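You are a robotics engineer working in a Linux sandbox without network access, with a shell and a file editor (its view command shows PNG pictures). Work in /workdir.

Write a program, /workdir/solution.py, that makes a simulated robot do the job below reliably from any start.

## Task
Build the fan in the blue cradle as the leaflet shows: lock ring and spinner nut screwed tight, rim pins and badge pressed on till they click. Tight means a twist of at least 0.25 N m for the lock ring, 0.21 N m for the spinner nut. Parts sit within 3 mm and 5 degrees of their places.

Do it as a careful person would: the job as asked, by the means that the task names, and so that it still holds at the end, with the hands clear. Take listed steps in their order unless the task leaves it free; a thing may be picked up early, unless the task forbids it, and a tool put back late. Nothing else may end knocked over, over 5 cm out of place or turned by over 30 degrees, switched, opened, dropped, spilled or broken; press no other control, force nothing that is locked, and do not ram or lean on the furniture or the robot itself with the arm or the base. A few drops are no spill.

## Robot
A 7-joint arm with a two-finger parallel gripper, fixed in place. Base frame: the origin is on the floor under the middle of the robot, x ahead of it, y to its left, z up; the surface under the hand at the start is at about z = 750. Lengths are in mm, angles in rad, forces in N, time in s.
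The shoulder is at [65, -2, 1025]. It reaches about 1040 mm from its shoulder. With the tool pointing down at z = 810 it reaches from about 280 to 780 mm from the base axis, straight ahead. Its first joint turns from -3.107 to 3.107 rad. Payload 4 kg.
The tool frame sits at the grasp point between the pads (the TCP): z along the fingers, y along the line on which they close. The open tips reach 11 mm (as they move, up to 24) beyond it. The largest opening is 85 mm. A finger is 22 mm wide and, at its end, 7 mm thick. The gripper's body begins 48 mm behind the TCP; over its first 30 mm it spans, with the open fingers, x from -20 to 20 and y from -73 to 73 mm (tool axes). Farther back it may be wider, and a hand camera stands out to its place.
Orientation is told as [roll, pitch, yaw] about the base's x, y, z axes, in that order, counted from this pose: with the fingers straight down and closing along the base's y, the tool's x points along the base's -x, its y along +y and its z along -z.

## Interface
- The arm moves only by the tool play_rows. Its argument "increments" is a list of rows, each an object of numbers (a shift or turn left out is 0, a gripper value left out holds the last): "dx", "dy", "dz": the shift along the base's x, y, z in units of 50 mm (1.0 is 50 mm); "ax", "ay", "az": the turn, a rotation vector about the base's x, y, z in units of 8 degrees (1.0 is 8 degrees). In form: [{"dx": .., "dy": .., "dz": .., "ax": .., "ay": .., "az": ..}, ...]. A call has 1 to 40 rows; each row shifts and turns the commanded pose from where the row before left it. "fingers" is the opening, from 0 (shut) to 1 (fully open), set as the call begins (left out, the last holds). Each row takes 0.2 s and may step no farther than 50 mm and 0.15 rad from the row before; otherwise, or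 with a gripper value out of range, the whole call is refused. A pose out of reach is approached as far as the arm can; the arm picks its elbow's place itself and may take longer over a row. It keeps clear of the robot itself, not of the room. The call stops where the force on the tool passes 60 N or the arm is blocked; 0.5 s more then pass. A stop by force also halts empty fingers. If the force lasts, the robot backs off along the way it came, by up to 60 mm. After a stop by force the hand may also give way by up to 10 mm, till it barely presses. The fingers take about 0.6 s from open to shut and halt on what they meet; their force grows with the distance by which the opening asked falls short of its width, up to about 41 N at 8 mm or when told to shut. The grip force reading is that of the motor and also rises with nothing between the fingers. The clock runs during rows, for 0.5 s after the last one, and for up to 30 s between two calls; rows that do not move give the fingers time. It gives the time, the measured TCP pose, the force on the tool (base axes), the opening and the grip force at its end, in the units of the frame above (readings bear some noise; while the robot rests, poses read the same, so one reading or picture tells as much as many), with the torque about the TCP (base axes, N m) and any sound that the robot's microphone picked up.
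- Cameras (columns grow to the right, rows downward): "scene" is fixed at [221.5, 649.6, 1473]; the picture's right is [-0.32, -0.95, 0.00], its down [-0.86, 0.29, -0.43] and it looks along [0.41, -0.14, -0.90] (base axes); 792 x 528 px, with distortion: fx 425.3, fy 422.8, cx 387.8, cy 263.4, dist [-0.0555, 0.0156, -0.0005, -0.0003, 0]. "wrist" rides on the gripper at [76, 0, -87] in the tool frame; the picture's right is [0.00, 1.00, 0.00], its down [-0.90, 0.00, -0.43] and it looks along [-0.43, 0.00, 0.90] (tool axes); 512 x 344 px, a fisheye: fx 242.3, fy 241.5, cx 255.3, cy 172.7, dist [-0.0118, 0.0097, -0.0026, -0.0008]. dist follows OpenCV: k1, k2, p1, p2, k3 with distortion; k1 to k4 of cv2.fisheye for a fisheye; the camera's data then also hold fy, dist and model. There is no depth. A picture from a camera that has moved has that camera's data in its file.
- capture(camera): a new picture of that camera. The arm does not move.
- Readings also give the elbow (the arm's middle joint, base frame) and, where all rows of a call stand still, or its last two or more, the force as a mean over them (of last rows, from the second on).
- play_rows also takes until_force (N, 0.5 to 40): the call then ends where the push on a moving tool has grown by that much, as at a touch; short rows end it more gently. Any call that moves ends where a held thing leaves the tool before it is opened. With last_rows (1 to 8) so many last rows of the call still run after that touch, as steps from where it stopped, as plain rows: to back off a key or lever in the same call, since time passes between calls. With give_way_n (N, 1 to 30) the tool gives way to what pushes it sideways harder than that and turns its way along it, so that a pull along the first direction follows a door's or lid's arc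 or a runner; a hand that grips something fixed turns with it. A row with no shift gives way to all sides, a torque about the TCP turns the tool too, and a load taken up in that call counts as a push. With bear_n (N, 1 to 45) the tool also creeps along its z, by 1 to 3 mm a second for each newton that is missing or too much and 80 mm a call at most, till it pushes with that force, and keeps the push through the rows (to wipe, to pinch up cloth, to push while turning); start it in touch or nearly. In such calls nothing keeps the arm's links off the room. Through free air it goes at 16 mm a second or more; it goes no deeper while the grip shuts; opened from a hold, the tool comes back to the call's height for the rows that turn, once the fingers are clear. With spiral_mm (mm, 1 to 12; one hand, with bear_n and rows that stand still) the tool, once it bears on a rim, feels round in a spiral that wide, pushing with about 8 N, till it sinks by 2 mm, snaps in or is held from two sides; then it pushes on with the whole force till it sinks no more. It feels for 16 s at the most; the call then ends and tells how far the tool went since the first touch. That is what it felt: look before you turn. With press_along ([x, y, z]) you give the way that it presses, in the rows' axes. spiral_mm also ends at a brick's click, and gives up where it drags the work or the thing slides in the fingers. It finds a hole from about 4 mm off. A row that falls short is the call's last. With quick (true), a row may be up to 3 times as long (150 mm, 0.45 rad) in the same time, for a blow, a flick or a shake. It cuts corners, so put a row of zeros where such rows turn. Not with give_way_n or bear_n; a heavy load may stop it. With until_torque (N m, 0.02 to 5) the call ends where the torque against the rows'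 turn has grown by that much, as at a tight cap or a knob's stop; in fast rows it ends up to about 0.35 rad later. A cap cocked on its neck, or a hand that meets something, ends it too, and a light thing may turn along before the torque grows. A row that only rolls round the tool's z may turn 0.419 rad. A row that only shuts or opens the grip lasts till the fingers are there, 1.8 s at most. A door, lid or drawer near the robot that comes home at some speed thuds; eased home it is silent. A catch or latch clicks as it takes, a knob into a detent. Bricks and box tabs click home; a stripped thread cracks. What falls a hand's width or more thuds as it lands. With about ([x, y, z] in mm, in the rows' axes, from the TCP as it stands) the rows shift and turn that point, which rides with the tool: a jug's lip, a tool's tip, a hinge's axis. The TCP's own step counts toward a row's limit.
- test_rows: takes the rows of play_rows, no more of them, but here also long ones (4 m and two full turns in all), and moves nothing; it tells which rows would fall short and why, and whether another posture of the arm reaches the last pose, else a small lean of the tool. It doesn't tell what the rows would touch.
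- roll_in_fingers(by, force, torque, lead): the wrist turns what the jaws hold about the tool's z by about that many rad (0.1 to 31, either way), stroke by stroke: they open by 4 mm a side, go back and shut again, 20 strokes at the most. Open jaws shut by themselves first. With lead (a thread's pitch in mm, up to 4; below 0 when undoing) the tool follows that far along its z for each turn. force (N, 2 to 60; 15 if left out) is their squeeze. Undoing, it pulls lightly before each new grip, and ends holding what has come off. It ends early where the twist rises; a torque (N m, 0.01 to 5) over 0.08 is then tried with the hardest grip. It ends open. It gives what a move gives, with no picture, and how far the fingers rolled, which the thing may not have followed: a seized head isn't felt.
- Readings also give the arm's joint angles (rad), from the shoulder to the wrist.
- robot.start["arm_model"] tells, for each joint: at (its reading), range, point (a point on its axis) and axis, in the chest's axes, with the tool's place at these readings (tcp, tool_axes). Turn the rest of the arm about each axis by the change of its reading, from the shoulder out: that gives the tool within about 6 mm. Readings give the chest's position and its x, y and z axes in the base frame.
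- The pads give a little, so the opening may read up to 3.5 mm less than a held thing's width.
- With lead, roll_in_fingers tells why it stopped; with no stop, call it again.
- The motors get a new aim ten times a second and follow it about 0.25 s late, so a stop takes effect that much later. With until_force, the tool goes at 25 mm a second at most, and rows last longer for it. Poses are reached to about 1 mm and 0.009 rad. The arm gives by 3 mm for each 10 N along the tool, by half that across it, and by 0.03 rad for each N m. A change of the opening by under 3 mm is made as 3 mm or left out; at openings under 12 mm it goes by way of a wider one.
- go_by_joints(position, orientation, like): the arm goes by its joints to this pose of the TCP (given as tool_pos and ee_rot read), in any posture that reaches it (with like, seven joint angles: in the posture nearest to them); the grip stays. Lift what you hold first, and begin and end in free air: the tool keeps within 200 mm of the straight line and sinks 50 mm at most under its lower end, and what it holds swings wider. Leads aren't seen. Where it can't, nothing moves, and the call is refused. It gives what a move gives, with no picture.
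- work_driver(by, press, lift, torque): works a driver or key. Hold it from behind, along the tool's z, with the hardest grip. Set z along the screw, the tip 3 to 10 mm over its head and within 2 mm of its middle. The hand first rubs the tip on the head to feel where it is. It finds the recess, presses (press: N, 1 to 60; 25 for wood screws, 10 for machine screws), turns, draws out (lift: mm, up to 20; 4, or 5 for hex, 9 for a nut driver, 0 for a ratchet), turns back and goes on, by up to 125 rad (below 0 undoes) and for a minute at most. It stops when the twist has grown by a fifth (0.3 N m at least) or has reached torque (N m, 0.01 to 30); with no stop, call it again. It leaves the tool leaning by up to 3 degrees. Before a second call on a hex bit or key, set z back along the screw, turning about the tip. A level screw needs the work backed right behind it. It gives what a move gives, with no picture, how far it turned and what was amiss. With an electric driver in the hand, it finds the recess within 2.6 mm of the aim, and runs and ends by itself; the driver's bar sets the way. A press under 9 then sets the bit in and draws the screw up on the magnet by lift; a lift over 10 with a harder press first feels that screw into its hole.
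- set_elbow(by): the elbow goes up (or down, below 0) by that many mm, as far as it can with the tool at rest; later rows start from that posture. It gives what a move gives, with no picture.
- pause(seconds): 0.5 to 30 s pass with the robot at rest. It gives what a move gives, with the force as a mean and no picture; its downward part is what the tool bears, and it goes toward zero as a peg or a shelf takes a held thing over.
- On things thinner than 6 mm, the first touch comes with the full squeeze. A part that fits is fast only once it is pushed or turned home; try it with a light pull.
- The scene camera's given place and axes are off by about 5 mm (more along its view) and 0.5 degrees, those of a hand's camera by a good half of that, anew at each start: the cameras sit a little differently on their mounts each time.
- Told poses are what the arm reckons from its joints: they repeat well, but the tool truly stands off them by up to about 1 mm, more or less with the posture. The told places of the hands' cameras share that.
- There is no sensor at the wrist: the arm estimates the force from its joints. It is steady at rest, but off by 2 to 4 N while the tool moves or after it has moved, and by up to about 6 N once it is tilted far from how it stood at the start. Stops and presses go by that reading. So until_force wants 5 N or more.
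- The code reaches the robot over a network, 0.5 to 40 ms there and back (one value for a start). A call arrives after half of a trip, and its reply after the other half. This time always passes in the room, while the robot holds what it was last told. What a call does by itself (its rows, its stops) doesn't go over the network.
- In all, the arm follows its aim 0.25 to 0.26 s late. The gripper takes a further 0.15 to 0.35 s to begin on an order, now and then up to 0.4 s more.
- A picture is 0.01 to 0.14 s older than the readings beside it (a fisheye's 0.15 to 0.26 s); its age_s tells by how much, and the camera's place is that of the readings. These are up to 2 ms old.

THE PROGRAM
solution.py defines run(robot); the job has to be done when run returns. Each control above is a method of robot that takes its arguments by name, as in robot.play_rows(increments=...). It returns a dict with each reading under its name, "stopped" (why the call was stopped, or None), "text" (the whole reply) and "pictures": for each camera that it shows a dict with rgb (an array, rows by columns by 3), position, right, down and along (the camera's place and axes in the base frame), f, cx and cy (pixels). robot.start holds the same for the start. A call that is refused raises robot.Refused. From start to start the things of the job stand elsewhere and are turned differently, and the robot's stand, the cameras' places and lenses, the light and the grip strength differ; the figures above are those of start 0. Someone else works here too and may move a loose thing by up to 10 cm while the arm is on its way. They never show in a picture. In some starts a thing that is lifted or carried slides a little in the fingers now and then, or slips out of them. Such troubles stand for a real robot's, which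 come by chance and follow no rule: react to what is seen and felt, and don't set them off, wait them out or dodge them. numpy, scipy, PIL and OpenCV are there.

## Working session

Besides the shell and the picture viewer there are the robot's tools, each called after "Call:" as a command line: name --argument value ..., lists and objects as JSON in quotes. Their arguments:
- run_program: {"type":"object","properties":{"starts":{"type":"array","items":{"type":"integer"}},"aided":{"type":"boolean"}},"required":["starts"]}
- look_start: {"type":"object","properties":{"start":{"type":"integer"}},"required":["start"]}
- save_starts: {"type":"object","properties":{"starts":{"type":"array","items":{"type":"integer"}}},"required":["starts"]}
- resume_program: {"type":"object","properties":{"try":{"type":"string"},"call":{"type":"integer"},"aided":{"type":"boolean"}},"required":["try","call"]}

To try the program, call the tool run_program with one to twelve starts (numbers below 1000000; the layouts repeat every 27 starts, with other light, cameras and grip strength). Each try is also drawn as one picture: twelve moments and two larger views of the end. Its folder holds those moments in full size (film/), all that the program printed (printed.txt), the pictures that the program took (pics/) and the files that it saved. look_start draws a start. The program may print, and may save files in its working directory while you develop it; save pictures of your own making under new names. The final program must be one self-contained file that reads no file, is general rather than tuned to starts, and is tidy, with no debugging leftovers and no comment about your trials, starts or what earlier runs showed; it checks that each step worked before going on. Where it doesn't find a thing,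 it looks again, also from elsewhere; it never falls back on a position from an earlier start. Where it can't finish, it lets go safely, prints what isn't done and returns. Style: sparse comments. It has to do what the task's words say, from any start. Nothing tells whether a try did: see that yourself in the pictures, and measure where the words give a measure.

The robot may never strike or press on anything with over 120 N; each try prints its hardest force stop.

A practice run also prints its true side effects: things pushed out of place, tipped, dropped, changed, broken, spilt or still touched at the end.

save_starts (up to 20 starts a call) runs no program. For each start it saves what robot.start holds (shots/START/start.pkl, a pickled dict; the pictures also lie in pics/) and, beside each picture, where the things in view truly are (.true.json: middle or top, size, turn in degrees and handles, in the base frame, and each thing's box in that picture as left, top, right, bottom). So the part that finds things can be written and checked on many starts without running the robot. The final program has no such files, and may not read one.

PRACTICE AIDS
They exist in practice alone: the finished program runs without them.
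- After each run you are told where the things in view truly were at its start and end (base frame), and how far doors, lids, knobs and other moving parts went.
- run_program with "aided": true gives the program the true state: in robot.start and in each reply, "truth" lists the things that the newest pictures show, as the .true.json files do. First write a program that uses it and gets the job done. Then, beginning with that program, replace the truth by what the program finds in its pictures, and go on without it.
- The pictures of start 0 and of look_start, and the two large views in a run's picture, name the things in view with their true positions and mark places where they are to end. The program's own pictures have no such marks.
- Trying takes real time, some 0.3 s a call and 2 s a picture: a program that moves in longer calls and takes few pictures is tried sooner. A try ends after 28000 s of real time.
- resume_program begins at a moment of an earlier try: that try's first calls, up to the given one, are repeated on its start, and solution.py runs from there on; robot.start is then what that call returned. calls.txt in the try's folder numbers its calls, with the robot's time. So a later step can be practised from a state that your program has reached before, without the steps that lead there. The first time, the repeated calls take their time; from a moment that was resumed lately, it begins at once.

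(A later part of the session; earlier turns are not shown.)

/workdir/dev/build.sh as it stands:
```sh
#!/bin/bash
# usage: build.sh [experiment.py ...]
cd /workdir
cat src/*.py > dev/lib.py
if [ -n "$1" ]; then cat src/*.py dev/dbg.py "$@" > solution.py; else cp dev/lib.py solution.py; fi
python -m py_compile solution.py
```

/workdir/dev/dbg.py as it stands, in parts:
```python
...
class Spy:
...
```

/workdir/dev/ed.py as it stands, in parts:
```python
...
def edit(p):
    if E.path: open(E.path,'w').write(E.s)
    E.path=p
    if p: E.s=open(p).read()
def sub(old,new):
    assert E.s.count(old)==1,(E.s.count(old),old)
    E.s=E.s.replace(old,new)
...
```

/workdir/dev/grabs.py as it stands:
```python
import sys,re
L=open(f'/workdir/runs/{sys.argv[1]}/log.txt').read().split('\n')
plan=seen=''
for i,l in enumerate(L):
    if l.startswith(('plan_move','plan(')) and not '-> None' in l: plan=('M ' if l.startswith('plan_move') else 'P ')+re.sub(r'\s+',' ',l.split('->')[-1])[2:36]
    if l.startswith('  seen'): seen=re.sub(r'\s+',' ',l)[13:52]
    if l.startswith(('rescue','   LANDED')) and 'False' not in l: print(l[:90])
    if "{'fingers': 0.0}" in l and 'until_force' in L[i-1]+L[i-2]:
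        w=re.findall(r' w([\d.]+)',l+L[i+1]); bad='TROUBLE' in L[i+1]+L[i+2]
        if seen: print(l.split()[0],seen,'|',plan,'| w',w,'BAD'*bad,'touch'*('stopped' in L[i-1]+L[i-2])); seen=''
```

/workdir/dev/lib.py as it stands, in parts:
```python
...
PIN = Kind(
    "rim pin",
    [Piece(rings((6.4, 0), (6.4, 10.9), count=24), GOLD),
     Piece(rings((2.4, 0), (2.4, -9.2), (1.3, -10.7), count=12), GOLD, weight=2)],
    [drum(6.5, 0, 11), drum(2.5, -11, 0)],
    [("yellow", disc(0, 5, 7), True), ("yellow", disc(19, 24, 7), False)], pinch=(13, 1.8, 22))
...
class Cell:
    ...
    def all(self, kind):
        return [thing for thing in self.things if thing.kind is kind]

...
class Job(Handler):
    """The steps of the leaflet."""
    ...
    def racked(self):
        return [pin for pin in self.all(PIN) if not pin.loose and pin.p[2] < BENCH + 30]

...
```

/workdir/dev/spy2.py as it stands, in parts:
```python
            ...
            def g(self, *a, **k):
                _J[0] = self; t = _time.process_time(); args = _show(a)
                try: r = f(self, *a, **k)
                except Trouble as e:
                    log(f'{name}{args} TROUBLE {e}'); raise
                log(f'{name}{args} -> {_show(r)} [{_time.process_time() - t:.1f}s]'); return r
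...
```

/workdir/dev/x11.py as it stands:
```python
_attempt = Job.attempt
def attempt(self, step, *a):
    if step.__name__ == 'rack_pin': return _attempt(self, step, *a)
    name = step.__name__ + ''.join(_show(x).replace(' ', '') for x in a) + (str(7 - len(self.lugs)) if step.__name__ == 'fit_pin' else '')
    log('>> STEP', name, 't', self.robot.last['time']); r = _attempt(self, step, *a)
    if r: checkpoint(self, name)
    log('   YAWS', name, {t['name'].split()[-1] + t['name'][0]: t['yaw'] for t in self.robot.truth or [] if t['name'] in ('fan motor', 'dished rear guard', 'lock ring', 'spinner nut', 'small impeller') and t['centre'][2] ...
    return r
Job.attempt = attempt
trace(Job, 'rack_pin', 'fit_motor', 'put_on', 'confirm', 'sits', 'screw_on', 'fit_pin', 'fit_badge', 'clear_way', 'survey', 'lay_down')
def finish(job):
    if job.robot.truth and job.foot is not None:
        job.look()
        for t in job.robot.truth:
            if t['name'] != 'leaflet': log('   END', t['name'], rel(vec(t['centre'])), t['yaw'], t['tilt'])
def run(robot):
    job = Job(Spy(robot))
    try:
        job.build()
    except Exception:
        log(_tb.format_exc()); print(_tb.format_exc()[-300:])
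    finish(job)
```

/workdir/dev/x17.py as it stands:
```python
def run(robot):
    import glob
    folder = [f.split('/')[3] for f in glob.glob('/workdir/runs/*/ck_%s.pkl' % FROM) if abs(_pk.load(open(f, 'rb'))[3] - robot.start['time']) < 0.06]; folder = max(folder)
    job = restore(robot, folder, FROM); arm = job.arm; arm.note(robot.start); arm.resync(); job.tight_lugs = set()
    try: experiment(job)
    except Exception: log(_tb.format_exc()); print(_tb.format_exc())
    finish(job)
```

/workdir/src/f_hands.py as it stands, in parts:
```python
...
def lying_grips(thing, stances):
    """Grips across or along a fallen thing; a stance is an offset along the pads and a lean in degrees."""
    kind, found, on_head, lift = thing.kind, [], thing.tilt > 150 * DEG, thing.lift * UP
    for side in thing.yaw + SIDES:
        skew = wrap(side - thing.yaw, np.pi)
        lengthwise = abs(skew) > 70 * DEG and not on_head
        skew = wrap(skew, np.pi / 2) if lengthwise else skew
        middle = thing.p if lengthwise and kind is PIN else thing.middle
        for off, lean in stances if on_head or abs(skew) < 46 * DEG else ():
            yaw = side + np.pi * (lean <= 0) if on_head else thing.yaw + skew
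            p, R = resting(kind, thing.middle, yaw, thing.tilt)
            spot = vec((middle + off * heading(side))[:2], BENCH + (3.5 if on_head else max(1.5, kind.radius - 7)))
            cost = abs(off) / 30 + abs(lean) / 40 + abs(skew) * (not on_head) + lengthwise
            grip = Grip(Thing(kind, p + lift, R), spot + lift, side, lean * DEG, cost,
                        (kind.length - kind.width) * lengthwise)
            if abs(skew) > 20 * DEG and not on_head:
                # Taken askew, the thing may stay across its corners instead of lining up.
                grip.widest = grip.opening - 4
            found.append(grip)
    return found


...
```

Call:
resume_program --try "074_start148" --call 464 --aided true

```text
start 148: the program ran to its end; ended at 2165 s after 716 calls; force stops 0; side effects: sf pin4 on the floor; picture: runs/077_start148/film.png
truly, at the start (base frame, mm): fan motor middle [437.0, 491.0, 813.0], turned -50.0 degrees; dished rear guard middle [61.0, 546.0, 772.0], turned -48.0 degrees; shaft collar middle [643.0, 219.0, 755.0], turned -8.0 degrees; small impeller middle [336.0, 683.0, 761.0], turned -35.0 degrees; small front guard middle [534.0, 111.0, 782.0], turned -44.0 degrees; lock ring middle [561.0, 335.0, 757.0], turned 72.0 degrees; spinner nut middle [619.0, 290.0, 761.0], turned 77.0 degrees; centre badge middle [-39.0, 715.0, 755.0], turned 69.0 degrees; rim pin middle [509.0, 375.0, 756.0], turned 6.0 degrees; rim pin middle [274.0, 340.0, 756.0], turned 153.0 degrees; rim pin middle [252.0, 501.0, 756.0], turned -50.0 degrees; rim pin middle [168.0, 388.0, 756.0], turned 14.0 degrees; rim pin middle [479.0, 404.0, 756.0], turned -114.0 degrees; rim pin middle [456.0, 296.0, 756.0],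 turned -46.0 degrees
truly, at the end (base frame, mm): fan motor middle [339.0, 396.0, 823.0], turned -45.0 degrees; dished rear guard middle [340.0, 396.0, 842.0], turned -107.0 degrees; small impeller middle [335.0, 390.0, 861.0], turned -90.0 degrees; small front guard middle [340.0, 396.0, 892.0], turned 13.0 degrees; lock ring middle [339.0, 396.0, 831.0], turned 38.0 degrees; spinner nut middle [339.0, 396.0, 883.0], turned 37.0 degrees; centre badge middle [-39.0, 715.0, 755.0], turned 69.0 degrees; rim pin middle [417.0, 312.0, 864.0], turned -34.0 degrees; rim pin middle [373.0, 505.0, 864.0], turned -91.0 degrees; rim pin middle [451.0, 421.0, 864.0], turned 118.0 degrees; rim pin middle [262.0, 480.0, 864.0], turned -2.0 degrees; rim pin middle [228.0, 371.0, 864.0], turned -16.0 degrees
landed [194.4  33.3   7. ] 90
Setback: dropped on purpose.
landed [194.4  33.3   7. ] 90
landed [-42.4  46.9 160. ] 93
Setback: dropped on purpose.
landed [ -54.  -217.6    7. ] 90
landed [194.4  33.3   7. ] 90
landed [-84.1 159.4   6. ] 90
Setback: dropped on purpose.
landed [140.1 165.5  11. ] 180
Setback: dropped on purpose.
landed [140.1 165.5  11. ] 180
landed [ 146.2 -149.1   11. ] 180
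Setback: dropped on purpose.
landed [-278.   -83.7  -64. ] 76
Setback: dropped on purpose.
Setback: the rim pin is not to be found.
Setback: no pin is at hand.
Setback: no pin is at hand.
Setback: no pin is at hand.
lugs left [3]
```

```bash
cd /workdir && grep "== checkpoint" runs/076_start148/log.txt; cat > /tmp/e1.py <<'E'
FROM='fit_pin5'
def experiment(job):
    for _ in range(3):
        if job.attempt(job.fit_pin): break
    print('lugs left',job.lugs)
E
dev/build.sh dev/spy2.py dev/x11.py dev/x17.py /tmp/e1.py
```

```text
== checkpoint fit_pin1 call 537 t=1164.3
== checkpoint fit_pin2 call 596 t=1245.1
== checkpoint fit_pin3 call 900 t=1747.6
== checkpoint fit_pin4 call 978 t=1862.4
== checkpoint fit_pin5 call 1378 t=2526.5
```

Call:
resume_program --try "076_start148" --call 1378 --aided true

```text
start 148: the program crashed; ended at 2458 s after 0 calls; force stops 1, the hardest at 99 N; side effects: none; picture: runs/078_start148/film.png
truly, at the start (base frame, mm): fan motor middle [437.0, 491.0, 813.0], turned -50.0 degrees; dished rear guard middle [61.0, 546.0, 772.0], turned -48.0 degrees; shaft collar middle [643.0, 219.0, 755.0], turned -8.0 degrees; small impeller middle [336.0, 683.0, 761.0], turned -35.0 degrees; small front guard middle [534.0, 111.0, 782.0], turned -44.0 degrees; lock ring middle [561.0, 335.0, 757.0], turned 72.0 degrees; spinner nut middle [619.0, 290.0, 761.0], turned 77.0 degrees; centre badge middle [-39.0, 715.0, 755.0], turned 69.0 degrees; rim pin middle [509.0, 375.0, 756.0], turned 6.0 degrees; rim pin middle [274.0, 340.0, 756.0], turned 153.0 degrees; rim pin middle [252.0, 501.0, 756.0], turned -50.0 degrees; rim pin middle [168.0, 388.0, 756.0], turned 14.0 degrees; rim pin middle [479.0, 404.0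, 756.0], turned -114.0 degrees; rim pin middle [456.0, 296.0, 756.0], turned -46.0 degrees
truly, at the end (base frame, mm): fan motor middle [340.0, 396.0, 823.0], turned -45.0 degrees; dished rear guard middle [340.0, 396.0, 842.0], turned -108.0 degrees; small impeller middle [335.0, 389.0, 861.0], turned -90.0 degrees; small front guard middle [340.0, 396.0, 892.0], turned 12.0 degrees; lock ring middle [340.0, 396.0, 831.0], turned 37.0 degrees; spinner nut middle [340.0, 396.0, 883.0], turned 36.0 degrees; centre badge middle [-39.0, 715.0, 755.0], turned 69.0 degrees; rim pin middle [263.0, 480.0, 864.0], turned -33.0 degrees; rim pin middle [468.0, 545.0, 757.0], turned -174.0 degrees; rim pin middle [228.0, 371.0, 864.0], turned 179.0 degrees; rim pin middle [212.0, 445.0, 757.0], turned -27.0 degrees
Traceback (most recent call last):
  File "solution.py", line 1944, in run
    folder = [f.split('/')[3] for f in glob.glob('/workdir/runs/*/ck_%s.pkl' % FROM) if abs(_pk.load(open(f, 'rb'))[3] - robot.start['time']) < 0.06]; folder = max(folder)
                                                                                                                                                                ~~~^^^^^^^^
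ValueError: max() iterable argument is empty
```

```bash
cd /workdir && grep "== checkpoint survey" runs/074_start148/log.txt; cat > /tmp/e1.py <<'E'
_lying=lying_grips
def lying_grips(thing, stances):
    return [g for g in _lying(thing, stances) if g.widest==g.opening-4 and g.width<14 and g.R[2,0]>LEAN[0]]
LEAN=[0]
def run(robot):
    job=Job(Spy(robot)); job.attempt(job.survey)
    for i,pin in enumerate(job.all(PIN)):
        LEAN[0]=(0.6,-1)[i%2]
        print(job.attempt(job.move,pin,standing_grip), job.attempt(job.rack_pin,pin))
    print(len(job.racked()))
E
dev/build.sh dev/spy2.py dev/x11.py /tmp/e1.py
```

```text
== checkpoint survey call 54 t=94.8
```

Call:
run_program --starts '[148]' --aided true

```text
start 148: the program ran to its end; ended at 859 s after 475 calls; force stops 0; side effects: none; picture: runs/079_start148/film.png
truly, at the start (base frame, mm): fan motor middle [437.0, 491.0, 813.0], turned -50.0 degrees; dished rear guard middle [61.0, 546.0, 772.0], turned -48.0 degrees; shaft collar middle [643.0, 219.0, 755.0], turned -8.0 degrees; small impeller middle [336.0, 683.0, 761.0], turned -35.0 degrees; small front guard middle [534.0, 111.0, 782.0], turned -44.0 degrees; lock ring middle [561.0, 335.0, 757.0], turned 72.0 degrees; spinner nut middle [619.0, 290.0, 761.0], turned 77.0 degrees; centre badge middle [-39.0, 715.0, 755.0], turned 69.0 degrees; rim pin middle [509.0, 375.0, 756.0], turned 6.0 degrees; rim pin middle [274.0, 340.0, 756.0], turned 153.0 degrees; rim pin middle [252.0, 501.0, 756.0], turned -50.0 degrees; rim pin middle [168.0, 388.0, 756.0], turned 14.0 degrees; rim pin middle [479.0, 404.0, 756.0], turned -114.0 degrees; rim pin middle [456.0, 296.0, 756.0], turned -46.0 degrees
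truly, at the end (base frame, mm): fan motor middle [437.0, 491.0, 813.0], turned -50.0 degrees; dished rear guard middle [61.0, 546.0, 772.0], turned -48.0 degrees; shaft collar middle [643.0, 219.0, 755.0], turned -8.0 degrees; small impeller middle [336.0, 683.0, 761.0], turned -35.0 degrees; small front guard middle [534.0, 111.0, 782.0], turned -44.0 degrees; lock ring middle [561.0, 335.0, 757.0], turned 72.0 degrees; spinner nut middle [619.0, 290.0, 761.0], turned 77.0 degrees; centre badge middle [-39.0, 715.0, 755.0], turned 69.0 degrees; rim pin middle [471.0, 400.0, 756.0], turned 48.0 degrees; rim pin middle [159.0, 335.0, 766.0], turned 90.0 degrees; rim pin middle [280.0, 216.0, 766.0], turned 70.0 degrees; rim pin middle [177.0, 418.0, 756.0], turned 127.0 degrees; rim pin middle [354.0, 518.0, 756.0], turned 50.0 degrees; rim pin middle [207.0, 288.0, 766.0], turned 75.0 degrees
True True
Setback: the rim pin cannot be reached.
True False
Setback: the rim pin cannot be reached.
True False
Setback: the rim pin cannot be reached.
True False
True True
True True
3
```

```bash
cd /workdir && python dev/grabs.py 079_start148 | cut -c1-130 | head -24
```

```text
#63 @[ 12.1 135. 6.5]y-51t90 q0.94 moved [  | M grip(side 159 lean 45 cost 1.6) ([ | w ['13.2', '13.2']  
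#76 @[ 22.3 126.9 6.5]y-52t90 q0.97 moved [ | M grip(side 158 lean 45 cost 1.6) ([ | w ['15.6', '15.6']  
#100 @[ 17. 125.9 6.5]y-84t90 q1.00 moved [- | M grip(side -54 lean 45 cost 1.6) ([ | w ['12.4', '12.4']  
#113 @[98.7 47.9 6.5]y-28t90 q0.89 moved [ 3 | P grip(side -28 lean 64 cost 0.0) ([ | w ['12.8', '12.8']  
#133 @[103.6 -93.6 6.5]y-114t90 q0.93 moved  | M grip(side 36 lean 0 cost 0.7) ([97 | w ['16.0', '16.0']  
#151 @[99.2 52.1 6.5]y5t90 q0.91 moved [ 0.3 | M grip(side 155 lean 0 cost 0.8) ([9 | w ['15.6', '15.6']  
#169 @[99.5 50.5 6.5]y5t90 q0.99 moved [ 1.0 | M grip(side -145 lean 15 cost 0.9) ( | w ['15.2', '15.2']  
#186 @[94.6 50.1 6.5]y-51t90 q0.97 moved [ 0 | M grip(side 159 lean 0 cost 0.7) ([9 | w ['15.6', '15.6']  
#204 @[94.6 74.7 6.5]y-51t90 q0.92 moved [ 0 | M grip(side 159 lean 0 cost 0.5) ([9 | w ['14.8', '14.8']  
#218 @[-127.9 115.4 6.5]y14t90 q0.96 moved [ | M grip(side 164 lean 45 cost 1.6) ([ | w ['16.0', '16.0']  
#233 @[-99.3 130.3 6.5]y44t90 q0.97 moved [0 | M grip(side -166 lean 45 cost 1.6) ( | w ['15.6', '15.6']  
#248 @[-99.5 129.5 6.5]y40t90 q0.99 moved [0 | M grip(side -170 lean 45 cost 1.6) ( | w ['15.6', '15.6']  
#263 @[-99. 129.5 6.5]y39t90 q0.96 moved [-0 | M grip(side -171 lean 45 cost 1.6) ( | w ['15.6', '15.6']  
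#278 @[-99.6 129.2 6.5]y38t90 q0.99 moved [- | M grip(side -172 lean 45 cost 1.6) ( | w ['15.6', '15.6']  
#291 @[ 104.2 -135.6 6.5]y7t90 q0.97 moved [ | M grip(side 157 lean 0 cost 0.5) ([  | w ['15.6', '15.6']  
#308 @[ 95.2 -114.5 6.5]y-210t90 q0.97 moved | M grip(side 120 lean 0 cost 0.5) ([  | w ['15.2', '15.2']  
#325 @[ 94.1 -114.6 6.5]y-215t90 q0.97 moved | M grip(side -5 lean 0 cost 0.5) ([ 9 | w ['15.2', '15.2']  
#343 @[ 98.5 -91.1 6.5]y-268t90 q0.91 moved  | M grip(side 62 lean 0 cost 0.5) ([ - | w ['15.2', '15.2']  
#360 @[ -7.6 -90.4 6.5]y-185t90 q0.99 moved  | M grip(side -35 lean 0 cost 0.5) ([  | w ['15.2', '15.2']  
#376 @[-86.5 5.9 6.5]y-207t90 q0.97 moved [- | M grip(side 123 lean 37 cost 0.7) ([ | w ['16.0', '16.0']  
#394 @[-159.2 154.9 6.5]y-146t90 q0.99 moved | M grip(side -176 lean 45 cost 1.6) ( | w ['13.2', '13.2']  
#407 @[-160.5 158.1 6.5]y-162t90 q0.92 moved | P grip(side -162 lean 64 cost 0.0) ( | w ['12.4', '12.4']  
#427 @[ 10.4 -153.9 6.5]y-46t90 q0.89 moved  | M grip(side 104 lean 0 cost 0.5) ([  | w ['15.6', '15.6']  
#444 @[ 48.3 -224.8 6.5]y-24t90 q0.96 moved  | M grip(side 6 lean 0 cost 0.5) ([ 73 | w ['15.2', '15.2']  
```

```bash
cd /workdir && PYTHONPATH=dev python - <<'E'
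from ed import *
edit('src/f_hands.py')
sub('if on_head else thing.yaw + skew','if on_head else thing.yaw')
sub('# Taken askew, the thing may stay across its corners instead of lining up.','# Taken askew, the thing is held across its corners.')
edit(None)
E
dev/build.sh dev/spy2.py dev/x11.py /tmp/e1.py
```

```text
(no output)
```

Call:
run_program --starts '[148]' --aided true

```text
start 148: the program ran to its end; ended at 520 s after 310 calls; force stops 0; side effects: none; picture: runs/080_start148/film.png
truly, at the start (base frame, mm): fan motor middle [437.0, 491.0, 813.0], turned -50.0 degrees; dished rear guard middle [61.0, 546.0, 772.0], turned -48.0 degrees; shaft collar middle [643.0, 219.0, 755.0], turned -8.0 degrees; small impeller middle [336.0, 683.0, 761.0], turned -35.0 degrees; small front guard middle [534.0, 111.0, 782.0], turned -44.0 degrees; lock ring middle [561.0, 335.0, 757.0], turned 72.0 degrees; spinner nut middle [619.0, 290.0, 761.0], turned 77.0 degrees; centre badge middle [-39.0, 715.0, 755.0], turned 69.0 degrees; rim pin middle [509.0, 375.0, 756.0], turned 6.0 degrees; rim pin middle [274.0, 340.0, 756.0], turned 153.0 degrees; rim pin middle [252.0, 501.0, 756.0], turned -50.0 degrees; rim pin middle [168.0, 388.0, 756.0], turned 14.0 degrees; rim pin middle [479.0, 404.0, 756.0], turned -114.0 degrees; rim pin middle [456.0, 296.0, 756.0], turned -46.0 degrees
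truly, at the end (base frame, mm): fan motor middle [437.0, 491.0, 813.0], turned -50.0 degrees; dished rear guard middle [61.0, 546.0, 772.0], turned -48.0 degrees; shaft collar middle [643.0, 219.0, 755.0], turned -8.0 degrees; small impeller middle [336.0, 683.0, 761.0], turned -35.0 degrees; small front guard middle [534.0, 111.0, 782.0], turned -44.0 degrees; lock ring middle [561.0, 335.0, 757.0], turned 72.0 degrees; spinner nut middle [619.0, 290.0, 761.0], turned 77.0 degrees; centre badge middle [-39.0, 715.0, 755.0], turned 69.0 degrees; rim pin middle [159.0, 336.0, 766.0], turned 179.0 degrees; rim pin middle [285.0, 338.0, 757.0], turned -98.0 degrees; rim pin middle [265.0, 501.0, 756.0], turned -118.0 degrees; rim pin middle [207.0, 288.0, 766.0], turned 76.0 degrees; rim pin middle [279.0, 216.0, 766.0], turned 57.0 degrees; rim pin middle [255.0, 240.0, 766.0], turned 74.0 degrees
Setback: the rim pin cannot be reached.
True False
True True
True True
True True
Setback: the rim pin was not gripped.
Setback: the rim pin cannot be reached.
False False
True True
4
```

```bash
cd /workdir && python dev/grabs.py 080_start148 | cut -c1-130 | head -24; grep -E "^put_down|TROUBLE|plan_move.*None" runs/080_start148/log.txt | sed -E 's/ +/ /g' | cut -c1-110 | head -20
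```

```text
#64 @[ 11.6 135. 6.5]y-50t90 q0.97 moved [- | M grip(side 160 lean 45 cost 1.6) ([ | w ['16.0', '16.0']  
#76 @[ 19. 125.5 6.5]y-50t90 q0.97 moved [- | M grip(side 160 lean 45 cost 1.6) ([ | w ['15.6', '15.6']  
#88 @[ 20.4 124.5 6.5]y-51t90 q0.99 moved [ | M grip(side 159 lean 45 cost 1.6) ([ | w ['15.6', '15.6']  
#102 @[ 20.3 124. 6.5]y-49t90 q0.99 moved [0 | M grip(side 161 lean 45 cost 1.6) ([ | w ['15.6', '15.6']  
#114 @[ 20.4 124.5 6.5]y-46t90 q0.95 moved [ | M grip(side 164 lean 45 cost 1.6) ([ | w ['13.2', '13.2']  
#128 @[104. -93.4 6.5]y-113t90 q0.93 moved [ | M grip(side 37 lean 0 cost 0.7) ([97 | w ['16.0', '16.0']  
#141 @[96.5 51.8 6.5]y-25t90 q0.90 moved [-1 | P grip(side -25 lean 64 cost 0.0) ([ | w ['12.8', '12.8']  
#175 @[ 167.1 -136.3 6.5]y16t90 q0.88 moved  | M grip(side -14 lean 37 cost 0.7) ([ | w ['16.0', '16.0']  
#189 @[ 44.2 -225.4 6.5]y-44t90 q0.97 moved  | P grip(side -44 lean 64 cost 0.0) ([ | w ['12.8', '12.8']  
#209 @[-127.5 115.7 6.5]y15t90 q1.00 moved [ | M grip(side 45 lean 0 cost 0.5) ([ 7 | w ['15.6', '15.6']  
#227 @[ 69.9 211.7 6.5]y-216t90 q0.93 moved  | M grip(side 114 lean 0 cost 0.5) ([  | w ['15.2', '15.2']  
#240 @[ 97.3 -90.7 6.5]y-252t90 q0.96 moved  | P grip(side 108 lean 64 cost 0.0) ([ | w ['12.4', '12.4']  
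#262 @[-86.2 6.5 6.5]y-207t90 q0.90 moved [- | M grip(side 12 lean 39 cost 1.2) ([  | w ['0.0', '14.0']  
#283 @[ 10.3 -153.7 6.5]y-46t90 q0.91 moved  | M grip(side 104 lean 0 cost 0.5) ([  | w ['15.6', '15.6']  
#296 @[ 43.7 -226.2 6.5]y-52t90 q0.94 moved  | P grip(side -52 lean 64 cost 0.0) ([ | w ['12.4', '12.4']  
put_down([ 19.5 124.5 6.5]) -> None [0.0s]
put_down([ 19.5 124.5 6.5]) -> None [0.0s]
put_down([ 19.4 124.5 6.5]) -> None [0.0s]
put_down([ 19.7 124.5 6.5]) -> None [0.1s]
put_down([ 19.9 124.5 6.5]) -> None [0.0s]
rack_pin(rim pin@[ 19.7 124.8 6.5]y-50t90) TROUBLE the rim pin cannot be reached
put_down([97. 49.9 6.5]) -> None [0.1s]
put_down([ 45.1 -225.5 6.5]) -> None [0.0s]
put_down([ 70. 210.5 6.5]) -> None [0.0s]
put_down([ 97. -89.9 6.5]) -> None [0.1s]
plan_move(rim pin@[-80.5 -2.5 6.5]y-188t90 ()) -> None [0.2s]
rack_pin(rim pin@[-80.5 -2.5 6.5]y-188t90) TROUBLE the rim pin cannot be reached
put_down([ 44.9 -225.5 6.5]) -> None [0.0s]
```

```bash
cd /workdir && dev/build.sh && awk 'length>120' solution.py | wc -l && python - <<'E'
import ast,re,collections
src=open('solution.py').read(); t=ast.parse(src)
words=collections.Counter(re.findall(r'[A-Za-z_]\w*',src))
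defs=[n.name for n in ast.walk(t) if isinstance(n,(ast.FunctionDef,ast.ClassDef))]+[n.id for n in ast.walk(t) if isinstance(n,ast.Name) and isinstance(n.ctx,ast.Store)]+[a.name for n in ast.walk(t) if isinstance(n,(ast.Import,ast.ImportFrom)) for a in n.names if not a.asname]
print('unused',[d for d in set(defs) if words[d]<2 and d!='run'])
print('io',re.findall(r'open\(|pickle|truth|np\.load|imread|imwrite|log\(',src))
E
grep -n "print(" solution.py; grep -n -E "^\s*#" solution.py | grep -v -- "-----" | cut -c1-140; grep -n -i -E "trial|earlier run|start [0-9]|debug" solution.py
```

```text
0
unused []
io []
1751:            print(f"Setback: {trouble}.")
1768:        print(f"Not done: {', '.join(step[0] for step in steps)}." if steps else "The fan is built.")
156:        # A stop halts the fingers, so the order may have to be repeated.
631:# The outline of a small part on its side, and the hole that shows when it is upside down.
889:        # With the upper arm upright it can spin without swinging the hand.
1140:    # With a steep lean the hand can also come from the side, to get under the fan.
1171:                # Taken askew, the thing is held across its corners.
1260:        # The leaflet's place is known only roughly, and it cannot be where the thing lies.
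1328:        # Easing the squeeze first keeps light parts from springing away.
1425:# Heights over the seat and the pushes allowed there; a part that needs more is not in its hole.
1642:            # The strokes swing the elbow aside, so each round starts from the same stance.
1648:            # A stop before the seat means that it is cocked.
1690:            # Circling lets the stem find the tab's hole and draw it over the lug's.
```

Call:
run_program --starts '[158,159,160,161,162,163,164,165,166,167,168,169]'

```text
start 158: the program ran to its end; ended at 1405 s after 740 calls; force stops 0; side effects: none; picture: runs/081_start158/film.png
truly, at the start (base frame, mm): fan motor middle [553.0, 288.0, 813.0], turned 114.0 degrees; dished rear guard middle [144.0, 602.0, 772.0], turned -47.0 degrees; shaft collar middle [389.0, 341.0, 755.0], turned -44.0 degrees; small impeller middle [390.0, 771.0, 761.0], turned -32.0 degrees; small front guard middle [672.0, 134.0, 782.0], turned 37.0 degrees; lock ring middle [600.0, 493.0, 757.0], turned -11.0 degrees; spinner nut middle [633.0, 399.0, 761.0], turned 161.0 degrees; centre badge middle [357.0, 572.0, 755.0], turned 126.0 degrees; rim pin middle [475.0, 377.0, 756.0], turned -45.0 degrees; rim pin middle [274.0, 435.0, 756.0], turned 14.0 degrees; rim pin middle [436.0, 532.0, 760.0], turned 49.0 degrees; rim pin middle [431.0, 301.0, 756.0], turned 55.0 degrees; rim pin middle [459.0, 578.0, 756.0], turned 74.0 degrees; rim pin middle [412.0, 256.0, 756.0], turned 141.0 degrees
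truly, at the end (base frame, mm): dished rear guard middle [410.0, 467.0, 842.0], turned -48.0 degrees; small impeller middle [405.0, 461.0, 861.0], turned -91.0 degrees; small front guard middle [410.0, 467.0, 892.0], turned 72.0 degrees; lock ring middle [410.0, 467.0, 831.0], turned -18.0 degrees; centre badge middle [410.0, 467.0, 924.0], turned -173.0 degrees; rim pin middle [521.0, 490.0, 864.0], turned -162.0 degrees; rim pin middle [334.0, 552.0, 864.0], turned -48.0 degrees; rim pin middle [374.0, 359.0, 864.0], turned 127.0 degrees; rim pin middle [486.0, 382.0, 864.0], turned -65.0 degrees; rim pin middle [446.0, 575.0, 864.0], turned 45.0 degrees; leaflet middle [732.0, 597.0, 883.0], turned -43.0 degrees
The fan is built.

start 159: the program ran to its end; ended at 1333 s after 699 calls; force stops 0; side effects: none; picture: runs/081_start159/film.png
truly, at the start (base frame, mm): fan motor middle [536.0, 385.0, 813.0], turned -138.0 degrees; dished rear guard middle [106.0, 512.0, 772.0], turned -44.0 degrees; shaft collar middle [540.0, 302.0, 755.0], turned -123.0 degrees; small impeller middle [434.0, 682.0, 761.0], turned 109.0 degrees; small front guard middle [592.0, -5.0, 782.0], turned 106.0 degrees; lock ring middle [449.0, 223.0, 757.0], turned -40.0 degrees; spinner nut middle [530.0, 207.0, 761.0], turned 133.0 degrees; centre badge middle [261.0, 599.0, 755.0], turned 12.0 degrees; rim pin middle [346.0, 478.0, 756.0], turned -114.0 degrees; rim pin middle [273.0, 414.0, 756.0], turned 76.0 degrees; rim pin middle [298.0, 292.0, 756.0], turned -22.0 degrees; rim pin middle [492.0, 280.0, 756.0], turned 39.0 degrees; rim pin middle [421.0, 107.0, 756.0], turned 0.0 degrees; rim pin middle [584.0, 287.0, 756.0], turned 135.0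 degrees
truly, at the end (base frame, mm): fan motor middle [375.0, 360.0, 823.0], turned 135.0 degrees; dished rear guard middle [375.0, 360.0, 842.0], turned -107.0 degrees; small impeller middle [379.0, 367.0, 861.0], turned 91.0 degrees; small front guard middle [375.0, 361.0, 892.0], turned 133.0 degrees; lock ring middle [375.0, 360.0, 831.0], turned -48.0 degrees; spinner nut middle [375.0, 360.0, 883.0], turned 90.0 degrees; centre badge middle [375.0, 361.0, 924.0], turned 43.0 degrees; rim pin middle [342.0, 251.0, 865.0], turned -166.0 degrees; rim pin middle [408.0, 469.0, 864.0], turned 99.0 degrees; rim pin middle [264.0, 334.0, 864.0], turned 17.0 degrees; rim pin middle [486.0, 387.0, 864.0], turned 179.0 degrees; rim pin middle [453.0, 277.0, 864.0], turned -47.0 degrees; rim pin middle [297.0, 443.0, 864.0], turned 10.0 degrees; leaflet middle [709.0, 453.0, 883.0], turned -53.0 degrees
The fan is built.

start 160: the program ran to its end; ended at 1387 s after 724 calls; force stops 0; side effects: none; picture: runs/081_start160/film.png
truly, at the start (base frame, mm): fan motor middle [582.0, 207.0, 813.0], turned 91.0 degrees; dished rear guard middle [289.0, 465.0, 772.0], turned -53.0 degrees; shaft collar middle [635.0, 156.0, 755.0], turned -36.0 degrees; small impeller middle [561.0, 673.0, 761.0], turned 47.0 degrees; small front guard middle [766.0, -19.0, 782.0], turned 86.0 degrees; lock ring middle [959.0, 150.0, 757.0], turned -180.0 degrees; spinner nut middle [686.0, 328.0, 761.0], turned 130.0 degrees; centre badge middle [469.0, 535.0, 755.0], turned -96.0 degrees; rim pin middle [532.0, 460.0, 756.0], turned 84.0 degrees; rim pin middle [441.0, 284.0, 756.0], turned -130.0 degrees; rim pin middle [686.0, 261.0, 756.0],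 turned -90.0 degrees; rim pin middle [574.0, 417.0, 756.0], turned -105.0 degrees; rim pin middle [565.0, 104.0, 756.0], turned 24.0 degrees; rim pin middle [432.0, 332.0, 756.0], turned -143.0 degrees
truly, at the end (base frame, mm): dished rear guard middle [552.0, 326.0, 842.0], turned -108.0 degrees; small impeller middle [559.0, 324.0, 861.0], turned 30.0 degrees; small front guard middle [552.0, 325.0, 892.0], turned 132.0 degrees; lock ring middle [551.0, 326.0, 831.0], turned -98.0 degrees; spinner nut middle [551.0, 326.0, 883.0], turned 177.0 degrees; centre badge middle [552.0, 325.0, 924.0], turned -96.0 degrees; rim pin middle [440.0, 301.0, 864.0], turned -123.0 degrees; rim pin middle [475.0, 410.0, 864.0], turned -35.0 degrees; rim pin middle [586.0, 434.0, 865.0], turned 83.0 degrees; rim pin middle [517.0, 217.0, 864.0], turned -50.0 degrees; rim pin middle [663.0, 350.0, 864.0], turned 24.0 degrees; rim pin middle [628.0, 241.0, 864.0], turned -71.0 degrees; leaflet middle [801.0, 419.0, 883.0], turned -50.0 degrees
The fan is built.

start 161: the program ran to its end; ended at 1474 s after 761 calls; force stops 0; side effects: none; picture: runs/081_start161/film.png
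truly, at the start (base frame, mm): fan motor middle [544.0, -32.0, 813.0], turned -69.0 degrees; dished rear guard middle [340.0, 630.0, 772.0], turned -90.0 degrees; shaft collar middle [608.0, 9.0, 755.0], turned -17.0 degrees; small impeller middle [555.0, 532.0, 761.0], turned -87.0 degrees; small front guard middle [338.0, -26.0, 782.0], turned 91.0 degrees; lock ring middle [299.0, 198.0, 757.0], turned -92.0 degrees; spinner nut middle [515.0, 146.0, 761.0], turned -98.0 degrees; centre badge middle [547.0, 683.0, 755.0], turned -133.0 degrees; rim pin middle [417.0, 270.0, 760.0], turned -91.0 degrees; rim pin middle [519.0, 404.0, 756.0], turned -130.0 degrees; rim pin middle [284.0, 417.0, 756.0], turned 110.0 degrees; rim pin middle [404.0, 464.0, 756.0], turned -57.0 degrees; rim pin middle [235.0, 478.0, 756.0], turned 67.0 degrees; rim pin middle [404.0, 196.0, 756.0], turned -151.0 degrees; leaflet middle [762.0, 251.0, 883.0], turned -88.0 degrees
truly, at the end (base frame, mm): fan motor middle [420.0, 340.0, 823.0], turned -90.0 degrees; dished rear guard middle [420.0, 340.0, 842.0], turned 148.0 degrees; small impeller middle [416.0, 334.0, 861.0], turned -89.0 degrees; small front guard middle [420.0, 340.0, 892.0], turned 148.0 degrees; lock ring middle [420.0, 340.0, 831.0], turned 23.0 degrees; spinner nut middle [420.0, 340.0, 883.0], turned -84.0 degrees; centre badge middle [420.0, 340.0, 924.0], turned -133.0 degrees; rim pin middle [520.0, 394.0, 864.0], turned -136.0 degrees; rim pin middle [319.0, 287.0, 864.0], turned 12.0 degrees; rim pin middle [323.0, 401.0, 864.0], turned 43.0 degrees; rim pin middle [424.0, 454.0, 864.0], turned 134.0 degrees; rim pin middle [516.0, 280.0, 864.0], turned 167.0 degrees; rim pin middle [416.0, 226.0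, 864.0], turned -167.0 degrees; leaflet middle [762.0, 251.0, 883.0], turned -88.0 degrees
Setback: a move with the badge broke off (stopped in row 3: the held thing left the tool).
The fan is built.

start 162: the program ran to its end; ended at 1431 s after 777 calls; force stops 0; side effects: none; picture: runs/081_start162/film.png
truly, at the start (base frame, mm): fan motor middle [633.0, 340.0, 813.0], turned -141.0 degrees; dished rear guard middle [307.0, 426.0, 772.0], turned -44.0 degrees; shaft collar middle [525.0, 111.0, 755.0], turned -116.0 degrees; small impeller middle [549.0, 592.0, 761.0], turned -59.0 degrees; small front guard middle [748.0, 6.0, 782.0], turned -40.0 degrees; lock ring middle [831.0, 182.0, 757.0], turned -7.0 degrees; spinner nut middle [645.0, 136.0, 761.0], turned -137.0 degrees; centre badge middle [328.0, 650.0, 755.0], turned -169.0 degrees; rim pin middle [485.0, 340.0, 756.0], turned 3.0 degrees; rim pin middle [451.0, 171.0, 756.0], turned -159.0 degrees; rim pin middle [434.0, 241.0, 756.0], turned -93.0 degrees; rim pin middle [499.0, 163.0, 756.0], turned -110.0 degrees; rim pin middle [356.0, 231.0, 756.0], turned -62.0 degrees; rim pin middle [703.0, 188.0, 756.0], turned 32.0 degrees
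truly, at the end (base frame, mm): fan motor middle [551.0, 255.0, 823.0], turned -44.0 degrees; dished rear guard middle [551.0, 255.0, 842.0], turned -45.0 degrees; small impeller middle [544.0, 252.0, 861.0], turned -120.0 degrees; small front guard middle [551.0, 255.0, 892.0], turned 15.0 degrees; lock ring middle [551.0, 255.0, 831.0], turned -51.0 degrees; spinner nut middle [551.0, 255.0, 883.0], turned 179.0 degrees; centre badge middle [551.0, 255.0, 924.0], turned -168.0 degrees; rim pin middle [521.0, 145.0, 864.0], turned 0.0 degrees; rim pin middle [441.0, 226.0, 864.0], turned -117.0 degrees; rim pin middle [582.0, 365.0, 864.0], turned 71.0 degrees; rim pin middle [632.0, 174.0, 864.0], turned 151.0 degrees; rim pin middle [471.0, 336.0, 864.0], turned -85.0 degrees; rim pin middle [662.0, 284.0, 864.0], turned 136.0 degrees; leaflet middle [900.0, 342.0, 883.0], turned -46.0 degrees
Setback: a move with the rim pin broke off (stopped in row 19: the held thing left the tool).
The fan is built.

start 163: the program ran to its end; ended at 1760 s after 962 calls; force stops 0; side effects: none; picture: runs/081_start163/film.png
truly, at the start (base frame, mm): fan motor middle [479.0, 226.0, 813.0], turned -83.0 degrees; dished rear guard middle [184.0, 509.0, 772.0], turned -45.0 degrees; shaft collar middle [598.0, 376.0, 755.0], turned 100.0 degrees; small impeller middle [419.0, 646.0, 761.0], turned -26.0 degrees; small front guard middle [639.0, 22.0, 782.0], turned 125.0 degrees; lock ring middle [608.0, 286.0, 757.0], turned -70.0 degrees; spinner nut middle [735.0, 277.0, 761.0], turned -102.0 degrees; centre badge middle [265.0, 769.0, 755.0], turned 121.0 degrees; rim pin middle [386.0, 461.0, 756.0], turned -16.0 degrees; rim pin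 middle [532.0, 470.0, 756.0], turned 42.0 degrees; rim pin middle [476.0, 133.0, 756.0], turned -151.0 degrees; rim pin middle [208.0, 290.0, 756.0], turned -30.0 degrees; rim pin middle [346.0, 337.0, 756.0], turned -140.0 degrees; rim pin middle [564.0, 416.0, 756.0], turned 68.0 degrees
truly, at the end (base frame, mm): fan motor middle [446.0, 361.0, 823.0], turned -44.0 degrees; dished rear guard middle [446.0, 361.0, 842.0], turned -107.0 degrees; small impeller middle [441.0, 355.0, 861.0], turned -90.0 degrees; small front guard middle [445.0, 360.0, 892.0], turned 73.0 degrees; lock ring middle [446.0, 361.0, 831.0], turned -53.0 degrees; spinner nut middle [446.0, 361.0, 883.0], turned -79.0 degrees; centre badge middle [445.0, 360.0, 924.0], turned 62.0 degrees; rim pin middle [557.0, 387.0, 864.0], turned -62.0 degrees; rim pin middle [479.0, 470.0, 864.0], turned 101.0 degrees; rim pin middle [368.0, 444.0, 864.0], turned 160.0 degrees; rim pin middle [335.0, 335.0, 864.0], turned -122.0 degrees; rim pin middle [412.0, 252.0, 864.0], turned 72.0 degrees; rim pin middle [523.0, 277.0, 864.0], turned -79.0 degrees; leaflet middle [750.0, 494.0, 883.0], turned -42.0 degrees
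Setback: a move with the rim pin broke off (stopped in row 14: the held thing left the tool).
Setback: a move with the rim pin broke off (stopped in row 23: the held thing left the tool).
Setback: a move with the rear guard broke off (stopped in row 10: the held thing left the tool).
Setback: the front guard was not gripped.
The fan is built.

start 164: the program ran to its end; ended at 1354 s after 719 calls; force stops 0; side effects: none; picture: runs/081_start164/film.png
truly, at the start (base frame, mm): fan motor middle [419.0, 474.0, 813.0], turned -123.0 degrees; dished rear guard middle [94.0, 535.0, 772.0], turned -40.0 degrees; shaft collar middle [452.0, 326.0, 755.0], turned -129.0 degrees; small impeller middle [337.0, 745.0, 761.0], turned -77.0 degrees; small front guard middle [511.0, 105.0, 782.0], turned 5.0 degrees; lock ring middle [597.0, 379.0, 757.0], turned -45.0 degrees; spinner nut middle [713.0, 224.0, 761.0], turned 94.0 degrees; centre badge middle [112.0, 763.0, 755.0], turned 113.0 degrees; rim pin middle [479.0, 378.0, 756.0], turned 27.0 degrees; rim pin middle [229.0, 409.0, 756.0], turned 145.0 degrees; rim pin middle [326.0, 272.0, 756.0], turned 59.0 degrees; rim pin middle [277.0, 174.0, 756.0], turned 18.0 degrees; rim pin middle [493.0, 459.0, 756.0], turned -100.0 degrees; rim pin middle [265.0, 301.0, 756.0], turned -94.0 degrees
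truly, at the end (base frame, mm): dished rear guard middle [339.0, 396.0, 842.0], turned -106.0 degrees; small impeller middle [334.0, 390.0, 861.0], turned -89.0 degrees; small front guard middle [339.0, 397.0, 892.0], turned 74.0 degrees; lock ring middle [339.0, 396.0, 831.0], turned 121.0 degrees; centre badge middle [339.0, 397.0, 924.0], turned 83.0 degrees; rim pin middle [308.0, 287.0, 864.0], turned 177.0 degrees; rim pin middle [260.0, 478.0, 864.0], turned 88.0 degrees; rim pin middle [370.0, 506.0, 864.0], turned 107.0 degrees; rim pin middle [450.0, 424.0, 864.0], turned 177.0 degrees; rim pin middle [418.0, 314.0, 864.0], turned -93.0 degrees; rim pin middle [228.0, 369.0, 864.0], turned 45.0 degrees; leaflet middle [638.0, 536.0, 883.0], turned -45.0 degrees
The fan is built.

start 165: the program ran to its end; ended at 1387 s after 726 calls; force stops 0; side effects: none; picture: runs/081_start165/film.png
truly, at the start (base frame, mm): fan motor middle [608.0, 35.0, 813.0], turned 24.0 degrees; dished rear guard middle [384.0, 496.0, 772.0], turned -86.0 degrees; shaft collar middle [534.0, -56.0, 755.0], turned 74.0 degrees; small impeller middle [663.0, 418.0, 761.0], turned -165.0 degrees; small front guard middle [380.0, -103.0, 782.0], turned -95.0 degrees; lock ring middle [457.0, -338.0, 757.0], turned -27.0 degrees; spinner nut middle [656.0, -237.0, 761.0], turned -29.0 degrees; centre badge middle [569.0, 598.0, 755.0], turned -90.0 degrees; rim pin middle [346.0, 169.0, 756.0], turned 23.0 degrees; rim pin middle [488.0, 81.0, 756.0], turned 102.0 degrees; rim pin middle [379.0, 306.0, 756.0], turned -139.0 degrees; rim pin middle [439.0, 339.0, 756.0], turned 156.0 degrees; rim pin middle [625.0, 132.0, 756.0], turned -105.0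 degrees; rim pin middle [536.0, 49.0, 756.0], turned 109.0 degrees
truly, at the end (base frame, mm): fan motor middle [470.0, 190.0, 823.0], turned -90.0 degrees; dished rear guard middle [470.0, 190.0, 842.0], turned -152.0 degrees; small impeller middle [464.0, 195.0, 861.0], turned 180.0 degrees; small front guard middle [470.0, 190.0, 892.0], turned -32.0 degrees; lock ring middle [470.0, 190.0, 831.0], turned 28.0 degrees; spinner nut middle [470.0, 190.0, 883.0], turned -75.0 degrees; centre badge middle [470.0, 190.0, 924.0], turned -120.0 degrees; rim pin middle [373.0, 250.0, 864.0], turned 61.0 degrees; rim pin middle [567.0, 130.0, 864.0], turned 135.0 degrees; rim pin middle [570.0, 244.0, 864.0], turned -125.0 degrees; rim pin middle [466.0, 76.0, 864.0], turned -137.0 degrees; rim pin middle [473.0, 304.0, 864.0], turned 71.0 degrees; rim pin middle [369.0, 136.0, 864.0], turned 13.0 degrees; leaflet middle [789.0, 76.0, 883.0], turned -85.0 degrees
The fan is built.

start 166: the program ran to its end; ended at 1402 s after 743 calls; force stops 0; side effects: none; picture: runs/081_start166/film.png
truly, at the start (base frame, mm): fan motor middle [531.0, 333.0, 813.0], turned 136.0 degrees; dished rear guard middle [116.0, 547.0, 772.0], turned -46.0 degrees; shaft collar middle [873.0, 188.0, 755.0], turned -180.0 degrees; small impeller middle [380.0, 688.0, 761.0], turned -28.0 degrees; small front guard middle [644.0, 147.0, 782.0], turned 42.0 degrees; lock ring middle [462.0, 529.0, 757.0], turned -120.0 degrees; spinner nut middle [769.0, 19.0, 761.0], turned -70.0 degrees; centre badge middle [223.0, 860.0, 755.0], turned 122.0 degrees; rim pin middle [308.0, 338.0, 756.0], turned 113.0 degrees; rim pin middle [327.0, 292.0, 756.0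], turned 19.0 degrees; rim pin middle [451.0, 266.0, 756.0], turned -5.0 degrees; rim pin middle [553.0, 480.0, 756.0], turned -101.0 degrees; rim pin middle [388.0, 236.0, 756.0], turned 166.0 degrees; rim pin middle [303.0, 451.0, 756.0], turned 176.0 degrees
truly, at the end (base frame, mm): fan motor middle [410.0, 396.0, 823.0], turned 134.0 degrees; dished rear guard middle [410.0, 396.0, 842.0], turned -47.0 degrees; small impeller middle [405.0, 390.0, 861.0], turned -91.0 degrees; small front guard middle [410.0, 396.0, 892.0], turned 73.0 degrees; lock ring middle [410.0, 396.0, 831.0], turned -40.0 degrees; spinner nut middle [410.0, 396.0, 883.0], turned -116.0 degrees; centre badge middle [410.0, 396.0, 924.0], turned 92.0 degrees; rim pin middle [444.0, 505.0, 864.0], turned 101.0 degrees; rim pin middle [487.0, 312.0, 864.0], turned -45.0 degrees; rim pin middle [299.0, 371.0, 864.0], turned -16.0 degrees; rim pin middle [376.0, 287.0, 864.0], turned 164.0 degrees; rim pin middle [521.0, 421.0, 864.0], turned 165.0 degrees; rim pin middle [333.0, 480.0, 864.0], turned -175.0 degrees; leaflet middle [719.0, 530.0, 883.0], turned -44.0 degrees
The fan is built.

start 167: the program ran to its end; ended at 1384 s after 716 calls; force stops 0; side effects: none; picture: runs/081_start167/film.png
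truly, at the start (base frame, mm): fan motor middle [706.0, 152.0, 813.0], turned 150.0 degrees; dished rear guard middle [97.0, 571.0, 772.0], turned -49.0 degrees; shaft collar middle [644.0, 238.0, 755.0], turned -97.0 degrees; small impeller middle [308.0, 694.0, 761.0], turned -47.0 degrees; small front guard middle [542.0, 59.0, 782.0], turned -141.0 degrees; lock ring middle [510.0, 433.0, 757.0], turned -53.0 degrees; spinner nut middle [513.0, 295.0, 761.0], turned -132.0 degrees; centre badge middle [178.0, 768.0, 755.0], turned 12.0 degrees; rim pin middle [226.0, 448.0, 756.0], turned -36.0 degrees; rim pin middle [286.0, 473.0, 756.0], turned 98.0 degrees; rim pin middle [288.0, 287.0, 756.0], turned -116.0 degrees; rim pin middle [208.0, 386.0, 756.0], turned -80.0 degrees; rim pin middle [449.0, 506.0, 756.0], turned 150.0 degrees; rim pin middle [559.0, 345.0, 756.0], turned -156.0 degrees
truly, at the end (base frame, mm): fan motor middle [375.0, 361.0, 823.0], turned 136.0 degrees; dished rear guard middle [375.0, 361.0, 842.0], turned -44.0 degrees; small impeller middle [370.0, 354.0, 861.0], turned -89.0 degrees; small front guard middle [375.0, 361.0, 892.0], turned -104.0 degrees; lock ring middle [375.0, 361.0, 831.0], turned -97.0 degrees; spinner nut middle [375.0, 361.0, 883.0], turned -174.0 degrees; centre badge middle [375.0, 361.0, 924.0], turned 15.0 degrees; rim pin middle [293.0, 440.0, 864.0], turned -149.0 degrees; rim pin middle [402.0, 471.0, 864.0], turned 79.0 degrees; rim pin middle [265.0, 330.0, 864.0], turned -13.0 degrees; rim pin middle [456.0, 281.0, 864.0], turned -44.0 degrees; rim pin middle [347.0, 250.0, 864.0], turned -106.0 degrees; rim pin middle [484.0, 392.0, 864.0], turned -179.0 degrees; leaflet middle [678.0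, 530.0, 883.0], turned -45.0 degrees
The fan is built.

start 168: the program ran to its end; ended at 1396 s after 730 calls; force stops 0; side effects: none; picture: runs/081_start168/film.png
truly, at the start (base frame, mm): fan motor middle [467.0, 510.0, 813.0], turned 70.0 degrees; dished rear guard middle [133.0, 540.0, 772.0], turned -46.0 degrees; shaft collar middle [649.0, 391.0, 755.0], turned 141.0 degrees; small impeller middle [398.0, 780.0, 761.0], turned -67.0 degrees; small front guard middle [556.0, 88.0, 782.0], turned 71.0 degrees; lock ring middle [661.0, 301.0, 757.0], turned 68.0 degrees; spinner nut middle [758.0, 159.0, 761.0], turned 65.0 degrees; centre badge middle [169.0, 787.0, 755.0], turned 56.0 degrees; rim pin middle [390.0, 564.0, 756.0], turned 18.0 degrees; rim pin middle [594.0, 446.0, 756.0], turned 39.0 degrees; rim pin middle [525.0, 342.0, 756.0], turned 135.0 degrees; rim pin middle [276.0, 371.0, 756.0], turned -157.0 degrees; rim pin middle [332.0, 418.0, 760.0], turned 138.0 degrees; rim pin middle [512.0, 448.0, 756.0], turned -161.0 degrees
truly, at the end (base frame, mm): fan motor middle [410.0, 396.0, 823.0], turned -45.0 degrees; dished rear guard middle [410.0, 396.0, 842.0], turned -107.0 degrees; small impeller middle [405.0, 390.0, 861.0], turned -90.0 degrees; small front guard middle [411.0, 396.0, 892.0], turned 133.0 degrees; lock ring middle [410.0, 396.0, 831.0], turned 30.0 degrees; spinner nut middle [410.0, 396.0, 883.0], turned 18.0 degrees; centre badge middle [411.0, 396.0, 924.0], turned 56.0 degrees; rim pin middle [521.0, 422.0, 864.0], turned -31.0 degrees; rim pin middle [332.0, 479.0, 864.0], turned -178.0 degrees; rim pin middle [488.0, 313.0, 864.0], turned -151.0 degrees; rim pin middle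 [443.0, 505.0, 864.0], turned 93.0 degrees; rim pin middle [377.0, 287.0, 864.0], turned 44.0 degrees; rim pin middle [299.0, 370.0, 864.0], turned 89.0 degrees; leaflet middle [702.0, 580.0, 883.0], turned -44.0 degrees
The fan is built.

start 169: the program ran to its end; ended at 1372 s after 728 calls; force stops 0; side effects: none; picture: runs/081_start169/film.png
truly, at the start (base frame, mm): fan motor middle [575.0, 426.0, 813.0], turned -125.0 degrees; dished rear guard middle [222.0, 464.0, 772.0], turned -53.0 degrees; shaft collar middle [799.0, 233.0, 755.0], turned 27.0 degrees; small impeller middle [422.0, 613.0, 761.0], turned -136.0 degrees; small front guard middle [784.0, 20.0, 782.0], turned 138.0 degrees; lock ring middle [537.0, 174.0, 757.0], turned -44.0 degrees; spinner nut middle [680.0, 170.0, 761.0], turned -50.0 degrees; centre badge middle [215.0, 715.0, 755.0], turned -43.0 degrees; rim pin middle [437.0, 210.0, 756.0], turned 40.0 degrees; rim pin middle [436.0, 435.0, 756.0], turned 59.0 degrees; rim pin middle [540.0, 492.0, 756.0], turned 20.0 degrees; rim pin middle [357.0, 360.0, 756.0], turned -36.0 degrees; rim pin middle [578.0, 275.0, 756.0], turned -70.0 degrees; rim pin middle [384.0, 392.0, 756.0], turned -78.0 degrees
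truly, at the end (base frame, mm): fan motor middle [481.0, 325.0, 823.0], turned -45.0 degrees; dished rear guard middle [481.0, 325.0, 842.0], turned -48.0 degrees; small impeller middle [473.0, 326.0, 861.0], turned -150.0 degrees; small front guard middle [481.0, 325.0, 892.0], turned -168.0 degrees; lock ring middle [481.0, 325.0, 831.0], turned 0.0 degrees; spinner nut middle [481.0, 325.0, 883.0], turned -38.0 degrees; centre badge middle [481.0, 325.0, 924.0], turned -42.0 degrees; rim pin middle [592.0, 349.0, 864.0], turned 131.0 degrees; rim pin middle [446.0, 216.0, 864.0], turned -140.0 degrees; rim pin middle [557.0, 241.0, 864.0], turned 117.0 degrees; rim pin middle [515.0, 434.0, 864.0], turned 87.0 degrees; rim pin middle [404.0, 409.0, 864.0], turned 57.0 degrees; rim pin middle [369.0, 301.0, 864.0], turned -83.0 degrees; leaflet middle [781.0, 465.0, 883.0], turned -42.0 degrees
The fan is built.
```

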